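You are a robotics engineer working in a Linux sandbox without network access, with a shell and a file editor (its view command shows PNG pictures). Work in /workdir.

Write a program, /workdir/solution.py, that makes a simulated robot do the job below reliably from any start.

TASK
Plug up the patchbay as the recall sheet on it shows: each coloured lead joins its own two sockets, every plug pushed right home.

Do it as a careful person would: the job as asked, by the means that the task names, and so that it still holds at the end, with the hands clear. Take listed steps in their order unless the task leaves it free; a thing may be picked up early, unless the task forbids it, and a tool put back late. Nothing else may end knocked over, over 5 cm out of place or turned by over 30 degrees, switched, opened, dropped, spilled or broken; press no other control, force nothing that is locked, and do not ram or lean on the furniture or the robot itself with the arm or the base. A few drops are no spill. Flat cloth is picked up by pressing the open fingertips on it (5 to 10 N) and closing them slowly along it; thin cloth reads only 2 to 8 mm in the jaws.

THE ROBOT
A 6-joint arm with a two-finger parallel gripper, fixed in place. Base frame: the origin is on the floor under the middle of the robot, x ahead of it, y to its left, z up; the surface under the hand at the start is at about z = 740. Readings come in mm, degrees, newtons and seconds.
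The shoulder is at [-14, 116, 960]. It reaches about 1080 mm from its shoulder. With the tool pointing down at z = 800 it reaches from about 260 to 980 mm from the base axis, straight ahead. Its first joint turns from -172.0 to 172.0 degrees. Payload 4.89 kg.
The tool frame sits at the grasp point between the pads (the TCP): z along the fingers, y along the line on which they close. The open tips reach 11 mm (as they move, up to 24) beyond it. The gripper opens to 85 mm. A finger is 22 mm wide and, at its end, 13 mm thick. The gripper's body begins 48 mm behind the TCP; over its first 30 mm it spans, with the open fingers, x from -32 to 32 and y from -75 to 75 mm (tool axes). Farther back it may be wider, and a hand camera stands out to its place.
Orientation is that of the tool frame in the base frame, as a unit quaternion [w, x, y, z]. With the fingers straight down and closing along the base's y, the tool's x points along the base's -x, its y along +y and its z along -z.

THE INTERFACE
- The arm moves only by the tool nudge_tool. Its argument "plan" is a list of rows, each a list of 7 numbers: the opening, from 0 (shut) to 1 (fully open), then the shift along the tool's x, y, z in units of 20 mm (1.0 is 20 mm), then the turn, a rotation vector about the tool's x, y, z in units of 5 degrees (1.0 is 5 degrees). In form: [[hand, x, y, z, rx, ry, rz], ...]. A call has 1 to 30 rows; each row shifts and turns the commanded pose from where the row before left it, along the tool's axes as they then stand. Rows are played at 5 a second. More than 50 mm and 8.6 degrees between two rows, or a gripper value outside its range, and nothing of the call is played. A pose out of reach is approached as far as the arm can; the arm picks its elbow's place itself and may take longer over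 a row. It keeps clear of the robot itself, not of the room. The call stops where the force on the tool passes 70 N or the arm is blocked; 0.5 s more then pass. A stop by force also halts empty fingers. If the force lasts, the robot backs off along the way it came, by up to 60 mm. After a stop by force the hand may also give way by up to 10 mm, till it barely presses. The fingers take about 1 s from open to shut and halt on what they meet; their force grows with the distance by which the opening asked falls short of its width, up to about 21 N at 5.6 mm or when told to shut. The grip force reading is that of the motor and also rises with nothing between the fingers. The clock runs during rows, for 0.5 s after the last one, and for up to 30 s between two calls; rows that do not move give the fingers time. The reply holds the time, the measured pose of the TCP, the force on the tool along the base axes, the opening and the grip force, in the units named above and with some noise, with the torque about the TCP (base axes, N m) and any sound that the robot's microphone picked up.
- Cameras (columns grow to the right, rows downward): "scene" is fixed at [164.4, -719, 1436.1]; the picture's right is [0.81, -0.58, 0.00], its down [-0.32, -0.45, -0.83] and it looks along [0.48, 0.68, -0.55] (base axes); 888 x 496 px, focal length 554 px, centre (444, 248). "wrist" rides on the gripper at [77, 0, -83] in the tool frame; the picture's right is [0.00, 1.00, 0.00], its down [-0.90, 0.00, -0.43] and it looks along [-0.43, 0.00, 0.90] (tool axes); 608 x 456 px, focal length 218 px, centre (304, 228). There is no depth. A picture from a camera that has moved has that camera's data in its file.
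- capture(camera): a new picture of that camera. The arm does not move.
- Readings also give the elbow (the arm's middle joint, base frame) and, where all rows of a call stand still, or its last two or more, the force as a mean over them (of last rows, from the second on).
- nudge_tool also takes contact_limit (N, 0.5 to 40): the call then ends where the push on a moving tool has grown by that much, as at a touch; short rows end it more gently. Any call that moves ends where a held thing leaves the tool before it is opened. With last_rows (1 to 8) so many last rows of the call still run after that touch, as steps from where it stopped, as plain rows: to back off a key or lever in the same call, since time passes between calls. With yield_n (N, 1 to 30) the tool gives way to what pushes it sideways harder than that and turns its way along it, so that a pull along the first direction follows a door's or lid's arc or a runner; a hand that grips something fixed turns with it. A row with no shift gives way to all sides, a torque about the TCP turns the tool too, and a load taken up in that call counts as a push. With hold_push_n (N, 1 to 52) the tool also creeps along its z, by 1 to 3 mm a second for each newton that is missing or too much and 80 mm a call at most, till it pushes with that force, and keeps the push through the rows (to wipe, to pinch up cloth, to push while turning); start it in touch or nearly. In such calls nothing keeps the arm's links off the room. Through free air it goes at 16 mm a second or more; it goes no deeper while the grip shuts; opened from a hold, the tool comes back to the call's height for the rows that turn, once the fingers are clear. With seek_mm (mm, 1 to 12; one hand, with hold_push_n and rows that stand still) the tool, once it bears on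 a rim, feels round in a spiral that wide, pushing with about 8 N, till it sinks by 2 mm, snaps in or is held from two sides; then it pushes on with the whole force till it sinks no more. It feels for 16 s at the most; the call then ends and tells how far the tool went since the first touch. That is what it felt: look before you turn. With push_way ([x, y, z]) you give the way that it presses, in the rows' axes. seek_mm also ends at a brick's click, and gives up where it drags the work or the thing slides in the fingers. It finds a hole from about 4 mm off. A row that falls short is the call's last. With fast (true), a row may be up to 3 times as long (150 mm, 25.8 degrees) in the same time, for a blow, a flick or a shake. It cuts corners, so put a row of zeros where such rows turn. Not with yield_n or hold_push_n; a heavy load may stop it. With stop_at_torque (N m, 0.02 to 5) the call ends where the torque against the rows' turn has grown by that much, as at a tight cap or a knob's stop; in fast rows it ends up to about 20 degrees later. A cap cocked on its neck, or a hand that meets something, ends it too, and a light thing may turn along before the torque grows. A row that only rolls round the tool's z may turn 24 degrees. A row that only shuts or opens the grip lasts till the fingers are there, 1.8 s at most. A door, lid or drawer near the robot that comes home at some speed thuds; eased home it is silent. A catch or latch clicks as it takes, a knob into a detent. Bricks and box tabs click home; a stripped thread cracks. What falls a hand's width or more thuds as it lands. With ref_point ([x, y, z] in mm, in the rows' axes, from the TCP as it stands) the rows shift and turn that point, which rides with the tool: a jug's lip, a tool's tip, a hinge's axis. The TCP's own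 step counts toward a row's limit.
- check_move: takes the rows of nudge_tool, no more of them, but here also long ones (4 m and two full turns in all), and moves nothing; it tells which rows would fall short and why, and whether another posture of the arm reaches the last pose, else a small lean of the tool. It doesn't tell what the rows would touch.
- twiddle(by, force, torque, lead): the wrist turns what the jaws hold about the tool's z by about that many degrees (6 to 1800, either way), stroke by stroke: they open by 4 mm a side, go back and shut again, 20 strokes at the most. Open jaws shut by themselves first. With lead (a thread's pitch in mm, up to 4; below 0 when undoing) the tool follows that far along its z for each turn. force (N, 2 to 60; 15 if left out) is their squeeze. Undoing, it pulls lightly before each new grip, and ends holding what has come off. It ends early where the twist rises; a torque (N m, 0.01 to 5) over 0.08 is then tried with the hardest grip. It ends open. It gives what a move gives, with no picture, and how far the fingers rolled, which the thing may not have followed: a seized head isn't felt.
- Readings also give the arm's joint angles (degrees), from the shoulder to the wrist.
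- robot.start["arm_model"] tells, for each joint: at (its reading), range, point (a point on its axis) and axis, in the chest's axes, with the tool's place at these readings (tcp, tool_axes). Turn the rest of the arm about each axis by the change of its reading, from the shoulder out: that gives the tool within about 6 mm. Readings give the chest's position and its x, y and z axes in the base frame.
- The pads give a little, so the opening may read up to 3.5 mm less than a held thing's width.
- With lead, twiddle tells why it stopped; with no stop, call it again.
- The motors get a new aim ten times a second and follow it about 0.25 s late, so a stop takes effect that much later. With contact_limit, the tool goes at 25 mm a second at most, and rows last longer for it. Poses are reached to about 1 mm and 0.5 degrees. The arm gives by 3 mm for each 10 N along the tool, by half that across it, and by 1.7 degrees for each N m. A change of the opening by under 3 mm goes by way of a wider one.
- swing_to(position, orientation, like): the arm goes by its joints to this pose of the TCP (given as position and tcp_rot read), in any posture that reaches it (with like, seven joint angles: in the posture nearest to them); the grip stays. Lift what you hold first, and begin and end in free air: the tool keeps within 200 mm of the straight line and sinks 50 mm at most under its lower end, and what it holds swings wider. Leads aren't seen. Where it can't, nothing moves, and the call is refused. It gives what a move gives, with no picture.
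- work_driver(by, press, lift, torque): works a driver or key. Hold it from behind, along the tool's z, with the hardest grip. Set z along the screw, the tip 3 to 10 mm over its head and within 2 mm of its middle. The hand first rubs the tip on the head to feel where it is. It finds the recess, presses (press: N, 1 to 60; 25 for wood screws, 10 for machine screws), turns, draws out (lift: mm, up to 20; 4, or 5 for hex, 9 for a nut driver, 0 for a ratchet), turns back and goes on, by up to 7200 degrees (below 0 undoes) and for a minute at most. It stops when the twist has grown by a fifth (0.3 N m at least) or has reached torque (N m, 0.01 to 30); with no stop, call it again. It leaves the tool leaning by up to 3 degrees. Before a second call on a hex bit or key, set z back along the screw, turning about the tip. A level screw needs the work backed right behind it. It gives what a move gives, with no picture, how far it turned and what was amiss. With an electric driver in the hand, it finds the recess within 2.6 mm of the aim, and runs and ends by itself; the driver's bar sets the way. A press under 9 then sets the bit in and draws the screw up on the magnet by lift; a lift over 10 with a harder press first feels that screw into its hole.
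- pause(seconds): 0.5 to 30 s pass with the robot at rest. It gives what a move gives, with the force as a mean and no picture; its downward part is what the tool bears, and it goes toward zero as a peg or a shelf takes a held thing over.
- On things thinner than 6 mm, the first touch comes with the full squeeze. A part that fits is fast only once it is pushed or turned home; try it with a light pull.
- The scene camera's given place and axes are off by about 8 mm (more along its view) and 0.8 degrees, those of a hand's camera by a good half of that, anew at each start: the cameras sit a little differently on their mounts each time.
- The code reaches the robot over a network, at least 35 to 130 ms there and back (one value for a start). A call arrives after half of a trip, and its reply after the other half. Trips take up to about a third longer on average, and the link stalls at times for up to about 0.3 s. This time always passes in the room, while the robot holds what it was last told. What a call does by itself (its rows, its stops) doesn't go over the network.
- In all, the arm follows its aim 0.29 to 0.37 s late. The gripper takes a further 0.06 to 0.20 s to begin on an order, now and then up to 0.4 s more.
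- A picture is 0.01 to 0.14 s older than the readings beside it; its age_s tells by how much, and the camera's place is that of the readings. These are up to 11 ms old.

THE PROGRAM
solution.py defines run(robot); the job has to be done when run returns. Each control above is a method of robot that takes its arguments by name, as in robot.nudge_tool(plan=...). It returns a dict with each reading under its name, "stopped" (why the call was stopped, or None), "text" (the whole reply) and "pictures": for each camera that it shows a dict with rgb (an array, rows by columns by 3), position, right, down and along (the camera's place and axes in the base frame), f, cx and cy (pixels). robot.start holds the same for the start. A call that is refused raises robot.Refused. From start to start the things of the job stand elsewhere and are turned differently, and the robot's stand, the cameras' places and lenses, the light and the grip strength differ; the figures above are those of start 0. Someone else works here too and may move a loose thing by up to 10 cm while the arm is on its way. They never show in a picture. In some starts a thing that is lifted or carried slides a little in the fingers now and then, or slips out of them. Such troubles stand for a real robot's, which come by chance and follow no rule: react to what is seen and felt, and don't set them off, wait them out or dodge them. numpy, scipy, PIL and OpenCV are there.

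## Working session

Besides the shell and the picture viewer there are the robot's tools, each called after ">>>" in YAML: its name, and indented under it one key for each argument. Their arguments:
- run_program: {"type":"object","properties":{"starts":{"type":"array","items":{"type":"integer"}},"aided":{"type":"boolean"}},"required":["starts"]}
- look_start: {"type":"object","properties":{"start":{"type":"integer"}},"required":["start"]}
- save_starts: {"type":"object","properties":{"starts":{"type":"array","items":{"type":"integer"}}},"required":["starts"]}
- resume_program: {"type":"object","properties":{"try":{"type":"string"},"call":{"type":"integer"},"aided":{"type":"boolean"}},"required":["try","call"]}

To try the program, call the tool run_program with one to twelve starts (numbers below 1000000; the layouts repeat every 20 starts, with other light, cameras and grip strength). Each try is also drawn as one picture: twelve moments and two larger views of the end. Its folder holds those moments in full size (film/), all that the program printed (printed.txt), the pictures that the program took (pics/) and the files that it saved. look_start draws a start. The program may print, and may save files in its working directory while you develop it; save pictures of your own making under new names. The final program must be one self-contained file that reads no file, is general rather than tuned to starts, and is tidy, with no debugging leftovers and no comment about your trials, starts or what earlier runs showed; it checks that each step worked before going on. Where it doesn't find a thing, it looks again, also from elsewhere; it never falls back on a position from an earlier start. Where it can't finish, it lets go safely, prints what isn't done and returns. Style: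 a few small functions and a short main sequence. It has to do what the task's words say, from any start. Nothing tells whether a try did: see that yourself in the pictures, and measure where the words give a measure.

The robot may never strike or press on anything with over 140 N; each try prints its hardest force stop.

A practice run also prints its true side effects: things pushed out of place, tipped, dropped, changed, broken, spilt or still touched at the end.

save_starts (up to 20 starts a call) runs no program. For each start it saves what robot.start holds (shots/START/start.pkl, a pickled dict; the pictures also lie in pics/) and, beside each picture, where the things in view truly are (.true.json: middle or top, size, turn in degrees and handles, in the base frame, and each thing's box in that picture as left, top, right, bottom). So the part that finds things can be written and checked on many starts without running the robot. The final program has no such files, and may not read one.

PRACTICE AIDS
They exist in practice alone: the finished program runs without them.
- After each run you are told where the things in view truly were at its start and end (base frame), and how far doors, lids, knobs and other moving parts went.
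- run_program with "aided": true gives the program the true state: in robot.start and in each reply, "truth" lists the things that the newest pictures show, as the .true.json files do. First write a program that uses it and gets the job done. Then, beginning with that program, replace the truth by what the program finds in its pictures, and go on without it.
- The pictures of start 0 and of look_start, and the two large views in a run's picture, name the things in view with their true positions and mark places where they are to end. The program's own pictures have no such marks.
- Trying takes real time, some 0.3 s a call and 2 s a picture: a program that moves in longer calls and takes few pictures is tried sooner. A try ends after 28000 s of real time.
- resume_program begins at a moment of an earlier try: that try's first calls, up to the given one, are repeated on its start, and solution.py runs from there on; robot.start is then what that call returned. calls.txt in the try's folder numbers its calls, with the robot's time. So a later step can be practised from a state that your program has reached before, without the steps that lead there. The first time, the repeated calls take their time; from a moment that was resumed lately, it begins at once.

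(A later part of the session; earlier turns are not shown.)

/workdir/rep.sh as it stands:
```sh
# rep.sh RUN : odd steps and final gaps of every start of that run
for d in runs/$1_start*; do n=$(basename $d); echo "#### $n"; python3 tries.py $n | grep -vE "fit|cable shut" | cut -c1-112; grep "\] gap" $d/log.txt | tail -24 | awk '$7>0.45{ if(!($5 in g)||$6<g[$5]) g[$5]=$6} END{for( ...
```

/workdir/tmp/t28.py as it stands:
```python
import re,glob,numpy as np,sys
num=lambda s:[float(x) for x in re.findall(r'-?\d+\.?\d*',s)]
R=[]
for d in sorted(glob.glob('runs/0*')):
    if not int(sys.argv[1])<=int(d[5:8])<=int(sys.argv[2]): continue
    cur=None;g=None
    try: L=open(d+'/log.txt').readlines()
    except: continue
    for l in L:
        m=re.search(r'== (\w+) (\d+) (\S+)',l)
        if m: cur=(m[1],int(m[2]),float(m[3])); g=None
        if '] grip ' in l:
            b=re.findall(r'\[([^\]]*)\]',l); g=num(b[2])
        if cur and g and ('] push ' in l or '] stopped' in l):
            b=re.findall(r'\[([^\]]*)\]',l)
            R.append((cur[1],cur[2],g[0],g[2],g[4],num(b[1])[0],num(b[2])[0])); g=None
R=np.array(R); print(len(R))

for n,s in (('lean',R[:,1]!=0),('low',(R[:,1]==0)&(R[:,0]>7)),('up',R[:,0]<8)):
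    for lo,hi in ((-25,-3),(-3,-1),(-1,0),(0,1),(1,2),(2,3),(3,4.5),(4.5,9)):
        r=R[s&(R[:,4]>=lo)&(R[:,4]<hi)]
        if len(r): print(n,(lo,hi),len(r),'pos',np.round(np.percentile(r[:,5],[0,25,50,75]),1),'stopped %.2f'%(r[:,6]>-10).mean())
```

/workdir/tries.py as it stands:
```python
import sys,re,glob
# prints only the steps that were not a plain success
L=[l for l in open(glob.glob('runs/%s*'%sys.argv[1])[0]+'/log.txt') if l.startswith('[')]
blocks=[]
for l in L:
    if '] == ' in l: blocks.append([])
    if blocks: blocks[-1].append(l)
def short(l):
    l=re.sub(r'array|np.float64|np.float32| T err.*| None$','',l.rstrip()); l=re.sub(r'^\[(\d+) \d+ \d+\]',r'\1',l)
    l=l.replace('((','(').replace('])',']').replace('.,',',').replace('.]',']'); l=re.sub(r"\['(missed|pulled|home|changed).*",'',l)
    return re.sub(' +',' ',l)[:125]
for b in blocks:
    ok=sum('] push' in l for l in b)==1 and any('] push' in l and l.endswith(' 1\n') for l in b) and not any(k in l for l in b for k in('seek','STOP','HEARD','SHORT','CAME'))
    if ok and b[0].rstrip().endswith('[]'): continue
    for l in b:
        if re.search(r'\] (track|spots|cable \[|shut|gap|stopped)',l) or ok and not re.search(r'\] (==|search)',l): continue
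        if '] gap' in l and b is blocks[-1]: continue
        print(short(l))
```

>>> run_program:
  starts: [340,341,342,343,344,345,346,347,348,349,350,358]

```text
start 340: the program ran to its end; ended at 828 s after 405 calls; force stops 0; side effects: none; picture: runs/039_start340/film.png
truly, at the start (base frame, mm): green patch lead middle [644.0, 296.0, 743.0]; green jack plug middle [772.0, 333.0, 747.0], turned -84.0 degrees; green jack plug middle [793.0, 291.0, 747.0], turned -84.0 degrees; red patch lead middle [574.0, 190.0, 743.0]; red jack plug middle [719.0, 221.0, 747.0], turned -86.0 degrees; red jack plug middle [706.0, 176.0, 747.0], turned -86.0 degrees; white patch lead middle [580.0, 95.0, 743.0]; white jack plug middle [713.0, 99.0, 747.0], turned -98.0 degrees; white jack plug middle [723.0, 53.0, 747.0], turned -98.0 degrees; yellow patch lead middle [587.0, 7.0, 743.0]; yellow jack plug middle [735.0, 7.0, 747.0], turned -98.0 degrees; yellow jack plug middle [713.0, -34.0, 747.0], turned -98.0 degrees; blue patch lead middle [573.0, -94.0, 743.0]; blue jack plug middle [706.0, -96.0, 747.0], turned -101.0 degrees; blue jack plug middle [713.0, -142.0, 747.0], turned -101.0 degrees; pink patch lead middle [593.0, -206.0, 743.0]
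truly, at the end (base frame, mm): green patch lead middle [676.0, 117.0, 802.0]; green jack plug middle [807.0, 98.0, 852.0], turned -89.0 degrees; green jack plug middle [807.0, 124.0, 802.0], turned -89.0 degrees; red patch lead middle [676.0, 86.0, 799.0]; red jack plug middle [807.0, 150.0, 852.0], turned -89.0 degrees; red jack plug middle [809.0, 20.0, 802.0], turned -89.0 degrees; white patch lead middle [674.0, 52.0, 811.0]; white jack plug middle [808.0, 46.0, 852.0], turned -89.0 degrees; white jack plug middle [808.0, 72.0, 802.0], turned -89.0 degrees; yellow patch lead middle [680.0, -42.0, 789.0]; yellow jack plug middle [809.0, -6.0, 852.0], turned -89.0 degrees; yellow jack plug middle [810.0, -84.0, 802.0], turned -89.0 degrees; blue patch lead middle [690.0, -122.0, 799.0]; blue jack plug middle [812.0, -188.0, 802.0], turned -89.0 degrees; blue jack plug middle [810.0, -58.0, 852.0], turned -89.0 degrees; pink patch lead middle [680.0, -86.0, 795.0]
plugged 16 tries {14: ['pulled', 'home']}
Every lead is plugged as the sheet shows.

start 341: the program ran to its end; ended at 844 s after 400 calls; force stops 0; side effects: none; picture: runs/039_start341/film.png
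truly, at the start (base frame, mm): green patch lead middle [534.0, 254.0, 745.0]; green jack plug middle [664.0, 288.0, 747.0], turned -82.0 degrees; green jack plug middle [680.0, 253.0, 747.0], turned -83.0 degrees; red patch lead middle [512.0, 193.0, 745.0]; red jack plug middle [654.0, 176.0, 747.0], turned -109.0 degrees; red jack plug middle [640.0, 139.0, 747.0], turned -103.0 degrees; white patch lead middle [484.0, 24.0, 743.0]; white jack plug middle [612.0, 62.0, 747.0], turned -83.0 degrees; white jack plug middle [632.0, 20.0, 747.0], turned -83.0 degrees; yellow patch lead middle [490.0, -51.0, 743.0]; yellow jack plug middle [638.0, -43.0, 747.0], turned -95.0 degrees; yellow jack plug middle [619.0, -86.0, 747.0], turned -95.0 degrees; blue patch lead middle [481.0, -164.0, 743.0]; blue jack plug middle [611.0, -136.0, 747.0], turned -88.0 degrees; blue jack plug middle [628.0, -179.0, 747.0], turned -88.0 degrees; pink patch lead middle [444.0, -295.0, 744.0]
truly, at the end (base frame, mm): green patch lead middle [568.0, 45.0, 789.0]; green jack plug middle [698.0, 60.0, 802.0], turned -91.0 degrees; green jack plug middle [698.0, 34.0, 852.0], turned -91.0 degrees; red patch lead middle [568.0, 25.0, 794.0]; red jack plug middle [699.0, 86.0, 852.0], turned -91.0 degrees; red jack plug middle [696.0, -44.0, 802.0], turned -91.0 degrees; white patch lead middle [569.0, 13.0, 790.0]; white jack plug middle [697.0, 8.0, 802.0], turned -91.0 degrees; white jack plug middle [697.0, -18.0, 852.0], turned -91.0 degrees; yellow patch lead middle [566.0, -102.0, 789.0]; yellow jack plug middle [696.0, -70.0, 852.0], turned -91.0 degrees; yellow jack plug middle [694.0, -148.0, 802.0], turned -91.0 degrees; blue patch lead middle [564.0, -181.0, 798.0];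 blue jack plug middle [692.0, -252.0, 802.0], turned 89.0 degrees; blue jack plug middle [694.0, -122.0, 852.0], turned 89.0 degrees; pink patch lead middle [566.0, -148.0, 791.0]
plugged 16 tries {14: ['pulled', 'home']}
Every lead is plugged as the sheet shows.

start 342: the program ran to its end; ended at 1111 s after 522 calls; force stops 0; side effects: none; picture: runs/039_start342/film.png
truly, at the start (base frame, mm): green patch lead middle [452.0, 204.0, 743.0]; green jack plug middle [577.0, 250.0, 747.0], turned -80.0 degrees; green jack plug middle [601.0, 209.0, 747.0], turned -80.0 degrees; red patch lead middle [387.0, 123.0, 743.0]; red jack plug middle [534.0, 142.0, 747.0], turned -91.0 degrees; red jack plug middle [518.0, 98.0, 747.0], turned -91.0 degrees; white patch lead middle [369.0, 48.0, 743.0]; white jack plug middle [505.0, 59.0, 747.0], turned -90.0 degrees; white jack plug middle [509.0, 31.0, 747.0], turned -86.0 degrees; yellow patch lead middle [432.0, -66.0, 745.0]; yellow jack plug middle [579.0, -64.0, 747.0], turned 93.0 degrees; yellow jack plug middle [551.0, -109.0, 749.0], turned 64.0 degrees; blue patch lead middle [418.0, -137.0, 743.0]; blue jack plug middle [551.0, -134.0, 747.0], turned -99.0 degrees; blue jack plug middle [561.0, -180.0, 747.0], turned -99.0 degrees; pink patch lead middle [398.0, -225.0, 743.0]
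truly, at the end (base frame, mm): green patch lead middle [552.0, 71.0, 809.0]; green jack plug middle [680.0, 32.0, 852.0], turned -98.0 degrees; green jack plug middle [684.0, 58.0, 802.0], turned -97.0 degrees; red patch lead middle [557.0, 46.0, 808.0]; red jack plug middle [671.0, -45.0, 802.0], turned -98.0 degrees; red jack plug middle [687.0, 83.0, 852.0], turned -97.0 degrees; white patch lead middle [552.0, 28.0, 800.0]; white jack plug middle [674.0, -19.0, 852.0], turned -98.0 degrees; white jack plug middle [677.0, 6.0, 802.0], turned -97.0 degrees; yellow patch lead middle [535.0, -82.0, 827.0]; yellow jack plug middle [657.0, -148.0, 802.0], turned 82.0 degrees; yellow jack plug middle [667.0, -71.0, 852.0], turned 83.0 degrees; blue patch lead middle [532.0, -168.0, 803.0]; blue jack plug middle [644.0, -252.0, 802.0], turned -98.0 degrees; blue jack plug middle [661.0, -123.0, 852.0], turned -97.0 degrees; pink patch lead middle [547.0, -73.0, 820.0]
plugged 16 tries {3: ['made room', 'missed', 'pulled', 'missed', 'home'], 13: ['missed', 'home'], 14: ['pulled', 'pulled', 'home']}
Every lead is plugged as the sheet shows.

start 343: the program ran to its end; ended at 882 s after 425 calls; force stops 0; side effects: none; picture: runs/039_start343/film.png
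truly, at the start (base frame, mm): green patch lead middle [505.0, 226.0, 743.0]; green jack plug middle [635.0, 198.0, 747.0], turned -112.0 degrees; green jack plug middle [634.0, 151.0, 747.0], turned -112.0 degrees; red patch lead middle [407.0, 42.0, 743.0]; red jack plug middle [552.0, 71.0, 747.0], turned -87.0 degrees; red jack plug middle [539.0, 26.0, 747.0], turned -87.0 degrees; white patch lead middle [449.0, -36.0, 743.0]; white jack plug middle [582.0, -37.0, 747.0], turned -100.0 degrees; white jack plug middle [589.0, -83.0, 747.0], turned -100.0 degrees; yellow patch lead middle [392.0, -223.0, 743.0]; yellow jack plug middle [516.0, -139.0, 747.0], turned -63.0 degrees; yellow jack plug middle [513.0, -175.0, 747.0], turned -58.0 degrees; blue patch lead middle [445.0, -324.0, 747.0]; blue jack plug middle [569.0, -278.0, 747.0], turned 116.0 degrees; blue jack plug middle [585.0, -317.0, 749.0], turned 85.0 degrees; pink patch lead middle [413.0, -338.0, 743.0]
truly, at the end (base frame, mm): green patch lead middle [534.0, -73.0, 793.0]; green jack plug middle [660.0, -45.0, 802.0], turned -90.0 degrees; green jack plug middle [660.0, -71.0, 852.0], turned -90.0 degrees; red patch lead middle [529.0, -80.0, 796.0]; red jack plug middle [660.0, -19.0, 852.0], turned -90.0 degrees; red jack plug middle [660.0, -149.0, 802.0], turned -90.0 degrees; white patch lead middle [526.0, -116.0, 811.0]; white jack plug middle [660.0, -123.0, 852.0], turned -91.0 degrees; white jack plug middle [660.0, -97.0, 802.0], turned -90.0 degrees; yellow patch lead middle [530.0, -209.0, 789.0]; yellow jack plug middle [660.0, -175.0, 852.0], turned -90.0 degrees; yellow jack plug middle [659.0, -253.0, 802.0], turned -90.0 degrees; blue patch lead middle [536.0,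 -279.0, 814.0]; blue jack plug middle [660.0, -227.0, 852.0], turned 90.0 degrees; blue jack plug middle [659.0, -357.0, 802.0], turned 90.0 degrees; pink patch lead middle [532.0, -255.0, 790.0]
plugged 16 tries {1: ['missed', 'pulled', 'home'], 14: ['pulled', 'home']}
Every lead is plugged as the sheet shows.

start 344: the program ran to its end; ended at 915 s after 442 calls; force stops 0; side effects: none; picture: runs/039_start344/film.png
truly, at the start (base frame, mm): green patch lead middle [712.0, 128.0, 743.0]; green jack plug middle [823.0, 200.0, 747.0], turned -66.0 degrees; green jack plug middle [856.0, 167.0, 747.0], turned -66.0 degrees; red patch lead middle [615.0, 32.0, 743.0]; red jack plug middle [749.0, 95.0, 747.0], turned -70.0 degrees; red jack plug middle [744.0, 56.0, 747.0], turned -71.0 degrees; white patch lead middle [668.0, -34.0, 743.0]; white jack plug middle [795.0, 5.0, 747.0], turned -83.0 degrees; white jack plug middle [816.0, -37.0, 747.0], turned -83.0 degrees; yellow patch lead middle [612.0, -156.0, 744.0]; yellow jack plug middle [745.0, -87.0, 747.0], turned -71.0 degrees; yellow jack plug middle [741.0, -135.0, 747.0], turned -72.0 degrees; blue patch lead middle [630.0, -195.0, 745.0]; blue jack plug middle [762.0, -183.0, 747.0], turned -91.0 degrees; blue jack plug middle [775.0, -220.0, 747.0], turned -92.0 degrees; pink patch lead middle [654.0, -299.0, 743.0]
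truly, at the end (base frame, mm): green patch lead middle [735.0, -13.0, 802.0]; green jack plug middle [866.0, -33.0, 852.0], turned -89.0 degrees; green jack plug middle [865.0, -7.0, 802.0], turned -88.0 degrees; red patch lead middle [735.0, -47.0, 798.0]; red jack plug middle [865.0, 19.0, 852.0], turned -88.0 degrees; red jack plug middle [868.0, -111.0, 802.0], turned -89.0 degrees; white patch lead middle [733.0, -80.0, 811.0]; white jack plug middle [867.0, -85.0, 852.0], turned -89.0 degrees; white jack plug middle [867.0, -59.0, 802.0], turned -88.0 degrees; yellow patch lead middle [743.0, -160.0, 801.0]; yellow jack plug middle [870.0, -215.0, 802.0], turned -89.0 degrees; yellow jack plug middle [868.0, -137.0, 852.0], turned -88.0 degrees; blue patch lead middle [747.0, -251.0, 814.0]; blue jack plug middle [870.0, -189.0, 852.0], turned 92.0 degrees; blue jack plug middle [873.0, -319.0, 802.0], turned 91.0 degrees; pink patch lead middle [743.0, -220.0, 788.0]
plugged 16 tries {12: ['missed', 'pulled', 'home'], 14: ['pulled', 'home']}
Every lead is plugged as the sheet shows.

start 345: the program ran to its end; ended at 760 s after 370 calls; force stops 0; side effects: none; picture: runs/039_start345/film.png
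truly, at the start (base frame, mm): green patch lead middle [651.0, 100.0, 743.0]; green jack plug middle [757.0, 173.0, 747.0], turned -57.0 degrees; green jack plug middle [794.0, 145.0, 747.0], turned -57.0 degrees; red patch lead middle [517.0, 15.0, 743.0]; red jack plug middle [658.0, 61.0, 747.0], turned -80.0 degrees; red jack plug middle [650.0, 15.0, 747.0], turned -80.0 degrees; white patch lead middle [533.0, -72.0, 743.0]; white jack plug middle [663.0, -46.0, 747.0], turned -89.0 degrees; white jack plug middle [680.0, -90.0, 747.0], turned -89.0 degrees; yellow patch lead middle [543.0, -199.0, 743.0]; yellow jack plug middle [685.0, -154.0, 747.0], turned -80.0 degrees; yellow jack plug middle [676.0, -200.0, 747.0], turned -80.0 degrees; blue patch lead middle [530.0, -277.0, 743.0]; blue jack plug middle [662.0, -255.0, 747.0], turned -90.0 degrees; blue jack plug middle [677.0, -299.0, 747.0], turned -90.0 degrees; pink patch lead middle [505.0, -372.0, 745.0]
truly, at the end (base frame, mm): green patch lead middle [627.0, 7.0, 789.0]; green jack plug middle [755.0, 3.0, 802.0], turned -91.0 degrees; green jack plug middle [754.0, -23.0, 852.0], turned -91.0 degrees; red patch lead middle [632.0, -17.0, 806.0]; red jack plug middle [752.0, -100.0, 802.0], turned -92.0 degrees; red jack plug middle [756.0, 29.0, 852.0], turned -91.0 degrees; white patch lead middle [628.0, -35.0, 801.0]; white jack plug middle [753.0, -74.0, 852.0], turned -92.0 degrees; white jack plug middle [754.0, -49.0, 802.0], turned -91.0 degrees; yellow patch lead middle [621.0, -158.0, 789.0]; yellow jack plug middle [752.0, -127.0, 852.0], turned -92.0 degrees; yellow jack plug middle [750.0, -205.0, 802.0], turned -91.0 degrees; blue patch lead middle [621.0, -226.0, 793.0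]; blue jack plug middle [750.0, -179.0, 852.0], turned -91.0 degrees; blue jack plug middle [747.0, -309.0, 802.0], turned -92.0 degrees; pink patch lead middle [620.0, -205.0, 793.0]
plugged 16 tries {}
Every lead is plugged as the sheet shows.

start 346: the program ran to its end; ended at 942 s after 467 calls; force stops 0; side effects: none; picture: runs/039_start346/film.png
truly, at the start (base frame, mm): green patch lead middle [522.0, 305.0, 743.0]; green jack plug middle [655.0, 312.0, 747.0], turned -97.0 degrees; green jack plug middle [666.0, 267.0, 747.0], turned -97.0 degrees; red patch lead middle [487.0, 160.0, 743.0]; red jack plug middle [636.0, 157.0, 747.0], turned -99.0 degrees; red jack plug middle [613.0, 117.0, 747.0], turned -99.0 degrees; white patch lead middle [424.0, 6.0, 743.0]; white jack plug middle [549.0, 51.0, 747.0], turned -80.0 degrees; white jack plug middle [573.0, 10.0, 747.0], turned -80.0 degrees; yellow patch lead middle [433.0, -93.0, 743.0]; yellow jack plug middle [577.0, -55.0, 747.0], turned -83.0 degrees; yellow jack plug middle [566.0, -101.0, 747.0], turned -83.0 degrees; blue patch lead middle [444.0, -162.0, 743.0]; blue jack plug middle [576.0, -148.0, 747.0], turned -94.0 degrees; blue jack plug middle [589.0, -193.0, 747.0], turned -94.0 degrees; pink patch lead middle [448.0, -237.0, 743.0]
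truly, at the end (base frame, mm): green patch lead middle [617.0, 110.0, 788.0]; green jack plug middle [747.0, 107.0, 802.0], turned -99.0 degrees; green jack plug middle [743.0, 81.0, 852.0], turned -99.0 degrees; red patch lead middle [620.0, 98.0, 809.0]; red jack plug middle [731.0, 4.0, 802.0], turned -99.0 degrees; red jack plug middle [751.0, 132.0, 852.0], turned -98.0 degrees; white patch lead middle [613.0, 80.0, 803.0]; white jack plug middle [735.0, 30.0, 852.0], turned -99.0 degrees; white jack plug middle [739.0, 55.0, 802.0], turned -99.0 degrees; yellow patch lead middle [597.0, -34.0, 801.0]; yellow jack plug middle [727.0, -22.0, 852.0], turned 82.0 degrees; yellow jack plug middle [715.0, -99.0, 802.0], turned 81.0 degrees; blue patch lead middle [581.0, -106.0, 805.0]; blue jack plug middle [719.0, -73.0, 852.0], turned -99.0 degrees; blue jack plug middle [699.0, -202.0, 802.0], turned -99.0 degrees; pink patch lead middle [593.0, -68.0, 793.0]
plugged 16 tries {12: ['missed', 'pulled', 'home'], 15: ['made room', 'missed', 'made room', 'home']}
Every lead is plugged as the sheet shows.

start 347: the program ran to its end; ended at 841 s after 403 calls; force stops 0; side effects: none; picture: runs/039_start347/film.png
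truly, at the start (base frame, mm): green patch lead middle [566.0, 95.0, 746.0]; green jack plug middle [671.0, 171.0, 747.0], turned -67.0 degrees; green jack plug middle [708.0, 142.0, 747.0], turned -62.0 degrees; red patch lead middle [545.0, 70.0, 744.0]; red jack plug middle [693.0, 79.0, 747.0], turned -96.0 degrees; red jack plug middle [673.0, 30.0, 747.0], turned -97.0 degrees; white patch lead middle [505.0, -68.0, 743.0]; white jack plug middle [638.0, -55.0, 747.0], turned -94.0 degrees; white jack plug middle [650.0, -100.0, 747.0], turned -94.0 degrees; yellow patch lead middle [507.0, -134.0, 743.0]; yellow jack plug middle [654.0, -149.0, 747.0], turned -104.0 degrees; yellow jack plug middle [628.0, -187.0, 747.0], turned -104.0 degrees; blue patch lead middle [514.0, -219.0, 743.0]; blue jack plug middle [644.0, -243.0, 747.0], turned -110.0 degrees; blue jack plug middle [644.0, -290.0, 747.0], turned -110.0 degrees; pink patch lead middle [532.0, -372.0, 743.0]
truly, at the end (base frame, mm): green patch lead middle [631.0, 7.0, 810.0]; green jack plug middle [763.0, -16.0, 852.0], turned -92.0 degrees; green jack plug middle [764.0, 10.0, 802.0], turned -91.0 degrees; red patch lead middle [640.0, -26.0, 809.0]; red jack plug middle [765.0, 36.0, 852.0], turned 89.0 degrees; red jack plug middle [761.0, -94.0, 802.0], turned 88.0 degrees; white patch lead middle [633.0, -42.0, 800.0]; white jack plug middle [762.0, -68.0, 852.0], turned -92.0 degrees; white jack plug middle [763.0, -42.0, 802.0], turned -91.0 degrees; yellow patch lead middle [630.0, -151.0, 789.0]; yellow jack plug middle [760.0, -120.0, 852.0], turned -92.0 degrees; yellow jack plug middle [758.0, -198.0, 802.0], turned -92.0 degrees; blue patch lead middle [639.0, -213.0,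 807.0]; blue jack plug middle [759.0, -172.0, 852.0], turned -92.0 degrees; blue jack plug middle [755.0, -301.0, 802.0], turned -92.0 degrees; pink patch lead middle [631.0, -192.0, 788.0]
plugged 16 tries {10: ['pulled', 'home']}
Every lead is plugged as the sheet shows.

start 348: the program ran to its end; ended at 900 s after 445 calls; force stops 0; side effects: none; picture: runs/039_start348/film.png
truly, at the start (base frame, mm): green patch lead middle [668.0, 276.0, 743.0]; green jack plug middle [777.0, 351.0, 747.0], turned -65.0 degrees; green jack plug middle [810.0, 318.0, 747.0], turned -65.0 degrees; red patch lead middle [602.0, 132.0, 744.0]; red jack plug middle [733.0, 200.0, 747.0], turned -70.0 degrees; red jack plug middle [732.0, 160.0, 747.0], turned -69.0 degrees; white patch lead middle [618.0, 102.0, 746.0]; white jack plug middle [747.0, 90.0, 747.0], turned -104.0 degrees; white jack plug middle [759.0, 57.0, 747.0], turned -101.0 degrees; yellow patch lead middle [594.0, 26.0, 743.0]; yellow jack plug middle [741.0, 10.0, 747.0], turned -105.0 degrees; yellow jack plug middle [714.0, -29.0, 747.0], turned -105.0 degrees; blue patch lead middle [585.0, -110.0, 743.0]; blue jack plug middle [714.0, -79.0, 747.0], turned -86.0 degrees; blue jack plug middle [733.0, -122.0, 747.0], turned -86.0 degrees; pink patch lead middle [585.0, -154.0, 747.0]
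truly, at the end (base frame, mm): green patch lead middle [731.0, 112.0, 802.0]; green jack plug middle [860.0, 84.0, 852.0], turned -96.0 degrees; green jack plug middle [863.0, 110.0, 802.0], turned -95.0 degrees; red patch lead middle [731.0, 77.0, 815.0]; red jack plug middle [865.0, 136.0, 852.0], turned -102.0 degrees; red jack plug middle [852.0, 7.0, 802.0], turned 84.0 degrees; white patch lead middle [728.0, 55.0, 787.0]; white jack plug middle [858.0, 58.0, 802.0], turned -96.0 degrees; white jack plug middle [855.0, 33.0, 852.0], turned -95.0 degrees; yellow patch lead middle [718.0, -42.0, 789.0]; yellow jack plug middle [850.0, -19.0, 852.0], turned -96.0 degrees; yellow jack plug middle [842.0, -97.0, 802.0], turned -96.0 degrees; blue patch lead middle [719.0, -121.0, 799.0]; blue jack plug middle [832.0, -200.0, 802.0], turned -96.0 degrees; blue jack plug middle [845.0, -71.0, 852.0], turned -95.0 degrees; pink patch lead middle [719.0, -95.0, 803.0]
plugged 16 tries {10: ['made room', 'home'], 14: ['pulled', 'home'], 15: ['made room', 'missed', 'home']}
Every lead is plugged as the sheet shows.

start 349: the program ran to its end; ended at 874 s after 426 calls; force stops 0; side effects: none; picture: runs/039_start349/film.png
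truly, at the start (base frame, mm): green patch lead middle [407.0, 282.0, 743.0]; green jack plug middle [540.0, 289.0, 747.0], turned -97.0 degrees; green jack plug middle [551.0, 243.0, 747.0], turned -97.0 degrees; red patch lead middle [431.0, 172.0, 743.0]; red jack plug middle [579.0, 190.0, 747.0], turned -91.0 degrees; red jack plug middle [562.0, 147.0, 747.0], turned -91.0 degrees; white patch lead middle [427.0, 100.0, 743.0]; white jack plug middle [560.0, 113.0, 747.0], turned -94.0 degrees; white jack plug middle [572.0, 68.0, 747.0], turned -94.0 degrees; yellow patch lead middle [393.0, 36.0, 743.0]; yellow jack plug middle [538.0, 3.0, 747.0], turned -111.0 degrees; yellow jack plug middle [507.0, -33.0, 747.0], turned -111.0 degrees; blue patch lead middle [427.0, -89.0, 743.0]; blue jack plug middle [560.0, -89.0, 747.0], turned -100.0 degrees; blue jack plug middle [568.0, -135.0, 747.0], turned -100.0 degrees; pink patch lead middle [396.0, -201.0, 743.0]
truly, at the end (base frame, mm): green patch lead middle [508.0, 27.0, 789.0]; green jack plug middle [635.0, 58.0, 802.0], turned -83.0 degrees; green jack plug middle [638.0, 33.0, 852.0], turned -83.0 degrees; red patch lead middle [510.0, 8.0, 793.0]; red jack plug middle [631.0, 84.0, 852.0], turned -83.0 degrees; red jack plug middle [647.0, -45.0, 802.0], turned -83.0 degrees; white patch lead middle [509.0, -27.0, 811.0]; white jack plug middle [644.0, -19.0, 852.0], turned -84.0 degrees; white jack plug middle [641.0, 7.0, 802.0], turned -83.0 degrees; yellow patch lead middle [531.0, -121.0, 796.0]; yellow jack plug middle [650.0, -71.0, 852.0], turned 97.0 degrees; yellow jack plug middle [659.0, -148.0, 802.0], turned 96.0 degrees; blue patch lead middle [534.0, -191.0, 797.0]; blue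 jack plug middle [671.0, -251.0, 802.0], turned -83.0 degrees; blue jack plug middle [656.0, -122.0, 852.0], turned -83.0 degrees; pink patch lead middle [527.0, -162.0, 798.0]
plugged 16 tries {12: ['pulled', 'home'], 14: ['pulled', 'home']}
Every lead is plugged as the sheet shows.

start 350: the program ran to its end; ended at 1005 s after 471 calls; force stops 0; side effects: none; picture: runs/039_start350/film.png
truly, at the start (base frame, mm): green patch lead middle [577.0, 304.0, 743.0]; green jack plug middle [710.0, 302.0, 747.0], turned -101.0 degrees; green jack plug middle [717.0, 256.0, 747.0], turned -101.0 degrees; red patch lead middle [544.0, 140.0, 745.0]; red jack plug middle [686.0, 188.0, 747.0], turned -78.0 degrees; red jack plug middle [675.0, 145.0, 747.0], turned -78.0 degrees; white patch lead middle [488.0, 89.0, 745.0]; white jack plug middle [619.0, 99.0, 747.0], turned -93.0 degrees; white jack plug middle [634.0, 57.0, 747.0], turned -95.0 degrees; yellow patch lead middle [541.0, -30.0, 743.0]; yellow jack plug middle [683.0, 15.0, 747.0], turned -80.0 degrees; yellow jack plug middle [674.0, -31.0, 747.0], turned -80.0 degrees; blue patch lead middle [510.0, -126.0, 743.0]; blue jack plug middle [644.0, -96.0, 747.0], turned -85.0 degrees; blue jack plug middle [654.0, -138.0, 747.0], turned -86.0 degrees; pink patch lead middle [516.0, -202.0, 743.0]
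truly, at the end (base frame, mm): green patch lead middle [607.0, 32.0, 806.0]; green jack plug middle [741.0, 31.0, 852.0], turned -85.0 degrees; green jack plug middle [739.0, 57.0, 802.0], turned -84.0 degrees; red patch lead middle [609.0, 6.0, 806.0]; red jack plug middle [736.0, 83.0, 852.0], turned -85.0 degrees; red jack plug middle [748.0, -46.0, 802.0], turned -85.0 degrees; white patch lead middle [614.0, -22.0, 800.0]; white jack plug middle [746.0, -20.0, 852.0], turned -85.0 degrees; white jack plug middle [743.0, 5.0, 802.0], turned -84.0 degrees; yellow patch lead middle [628.0, -99.0, 804.0]; yellow jack plug middle [758.0, -150.0, 802.0], turned -85.0 degrees; yellow jack plug middle [750.0, -72.0, 852.0], turned -84.0 degrees; blue patch lead middle [630.0, -189.0, 798.0]; blue jack plug middle [755.0, -124.0, 852.0], turned -85.0 degrees; blue jack plug middle [767.0, -253.0, 802.0], turned -85.0 degrees; pink patch lead middle [629.0, -164.0, 792.0]
plugged 16 tries {12: ['pulled', 'home'], 14: ['pulled', 'home'], 15: ['missed', 'pulled', 'home']}
Every lead is plugged as the sheet shows.

start 358: the program ran to its end; ended at 977 s after 476 calls; force stops 0; side effects: none; picture: runs/039_start358/film.png
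truly, at the start (base frame, mm): green patch lead middle [557.0, 343.0, 743.0]; green jack plug middle [682.0, 297.0, 747.0], turned -123.0 degrees; green jack plug middle [672.0, 251.0, 747.0], turned -123.0 degrees; red patch lead middle [520.0, 152.0, 743.0]; red jack plug middle [667.0, 172.0, 747.0], turned -90.0 degrees; red jack plug middle [651.0, 128.0, 747.0], turned -90.0 degrees; white patch lead middle [518.0, 5.0, 745.0]; white jack plug middle [643.0, 49.0, 747.0], turned -77.0 degrees; white jack plug middle [664.0, 24.0, 747.0], turned -76.0 degrees; yellow patch lead middle [482.0, -41.0, 744.0]; yellow jack plug middle [629.0, -35.0, 747.0], turned -98.0 degrees; yellow jack plug middle [611.0, -75.0, 747.0], turned -97.0 degrees; blue patch lead middle [479.0, -117.0, 743.0]; blue jack plug middle [611.0, -130.0, 747.0], turned -106.0 degrees; blue jack plug middle [615.0, -177.0, 747.0], turned -106.0 degrees; pink patch lead middle [525.0, -285.0, 743.0]
truly, at the end (base frame, mm): green patch lead middle [626.0, 48.0, 803.0]; green jack plug middle [757.0, 37.0, 852.0], turned -93.0 degrees; green jack plug middle [758.0, 63.0, 802.0], turned -93.0 degrees; red patch lead middle [623.0, 38.0, 809.0]; red jack plug middle [759.0, 89.0, 852.0], turned -93.0 degrees; red jack plug middle [753.0, -41.0, 802.0], turned -93.0 degrees; white patch lead middle [622.0, 5.0, 802.0]; white jack plug middle [754.0, -15.0, 852.0], turned -93.0 degrees; white jack plug middle [756.0, 11.0, 802.0], turned -93.0 degrees; yellow patch lead middle [620.0, -116.0, 803.0]; yellow jack plug middle [752.0, -67.0, 852.0], turned 87.0 degrees; yellow jack plug middle [748.0, -145.0, 802.0], turned 87.0 degrees; blue patch lead middle [624.0, -181.0, 803.0]; blue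 jack plug middle [743.0, -248.0, 802.0], turned -93.0 degrees; blue jack plug middle [749.0, -119.0, 852.0], turned -92.0 degrees; pink patch lead middle [617.0, -125.0, 796.0]
plugged 16 tries {3: ['missed', 'pulled', 'home'], 12: ['made room', 'home'], 14: ['pulled', 'home']}
Every lead is plugged as the sheet shows.
```

```bash
cd /workdir && sh rep.sh 039 | grep -E "^####|^-?[0-9?]+\.?[0-9]? -?[0-9?]\.?[0-9]? |HEARD|STOP|CAME|PRESS|GONE" | cut -c1-130; python3 tmp/t28.py 39 39 | head -5; cat ends.py; python3 ends.py 039
```

```text
#### 039_start340
0.4 1.2 0.9 0.1 1.0 0.3 0.3 0.3 0.8 0.8 1.0 0.7 0.6 0.4 0.2 0.2 
#### 039_start341
195 STOP stopped in row 3: it sank and bears again, or is held from two sides; the c
370 STOP stopped in row 3: it sank and bears again, or is held from two sides; the c
0.5 1.0 0.3 0.5 0.6 0.0 0.4 0.6 0.7 0.5 0.7 0.2 0.7 0.6 0.7 0.5 
#### 039_start342
280 STOP stopped in row 7: the held thing left the tool; the commanded pose is now t
352 STOP stopped in row 3: it sank and bears again, or is held from two sides; the c
-0.9 0.4 -0.0 -0.8 -0.4 -0.4 0.1 -0.1 -0.1 0.1 -0.2 -0.5 -0.4 -0.3 -0.4 -0.1 
#### 039_start343
-0.8 -0.3 -0.5 -0.7 -0.2 -0.2 -0.1 -0.0 -0.7 -0.8 -0.6 -0.5 -0.4 -0.1 -0.2 -0.2 
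#### 039_start344
-0.3 -0.3 -0.4 -0.2 -0.1 -0.1 0.3 -0.1 -0.8 -0.9 -0.8 -0.8 -0.6 -0.4 -0.3 0.1 
#### 039_start345
-0.1 0.5 0.1 0.3 0.2 0.2 0.5 0.6 0.1 0.1 0.2 -0.4 0.3 0.1 0.3 0.6 
#### 039_start346
277 STOP stopped in row 3: it sank and bears again, or is held from two sides; the c
437 STOP stopped in row 3: it sank and bears again, or is held from two sides; the c
-0.4 0.8 0.8 0.6 0.8 0.7 1.0 1.0 0.5 0.5 0.8 0.6 1.1 0.9 0.9 1.3 
#### 039_start347
-0.8 0.1 -0.2 -0.2 0.0 -0.2 -0.0 0.2 -0.5 -0.4 -0.1 -0.7 -0.2 -0.1 -0.1 0.0 
#### 039_start348
-0.3 0.4 0.2 0.3 0.3 -0.2 0.5 0.3 -0.1 -0.1 -0.2 -0.3 0.1 0.1 0.3 -0.2 
#### 039_start349
-0.8 -0.2 -0.3 -0.8 -0.2 0.0 0.3 0.2 -0.3 -0.5 -0.3 -0.2 -0.2 -0.3 0.4 0.1 
#### 039_start350
172 STOP stopped in row 3: it sank and bears again, or is held from two sides; the c
353 STOP stopped in row 3: it sank and bears again, or is held from two sides; the c
0.6 0.7 0.3 0.5 0.1 -0.6 -0.6 -0.5 0.5 0.4 0.3 -0.4 -0.0 -0.7 -0.7 -0.8 
#### 039_start358
-0.8 -0.2 0.1 0.0 -0.1 -0.6 -0.4 -0.2 -0.8 -0.5 -0.6 -0.2 -0.4 -0.3 -0.2 0.0 
192
lean (-25, -3) 30 pos [-0.7  0.1  0.4  0.8] stopped 0.40
lean (-3, -1) 5 pos [-1.   0.2  0.6  1. ] stopped 0.60
lean (-1, 0) 1 pos [0.1 0.1 0.1 0.1] stopped 0.00
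low (-3, -1) 1 pos [0.5 0.5 0.5 0.5] stopped 0.00
# ends.py RUN... : the last three close looks along the panel, for each start
import sys,glob,cv2,numpy as np
rows=[]
for a in sys.argv[1:]:
  for d in sorted(glob.glob('runs/%s*'%a)):
    pics=sorted(glob.glob(d+'/pics/*wrist.png'),key=lambda p:int(p.split('/')[-1].split('_')[0]))[-3:][::-1]
    ims=[cv2.imread(p)[::-1,::-1][130:330,100:520] for p in pics]
    im=np.ascontiguousarray(np.hstack(ims)); cv2.putText(im,d[5:],(5,192),0,0.6,(0,255,255),2); rows.append(im)
cv2.imwrite('tmp/a.png',np.vstack(rows))
```

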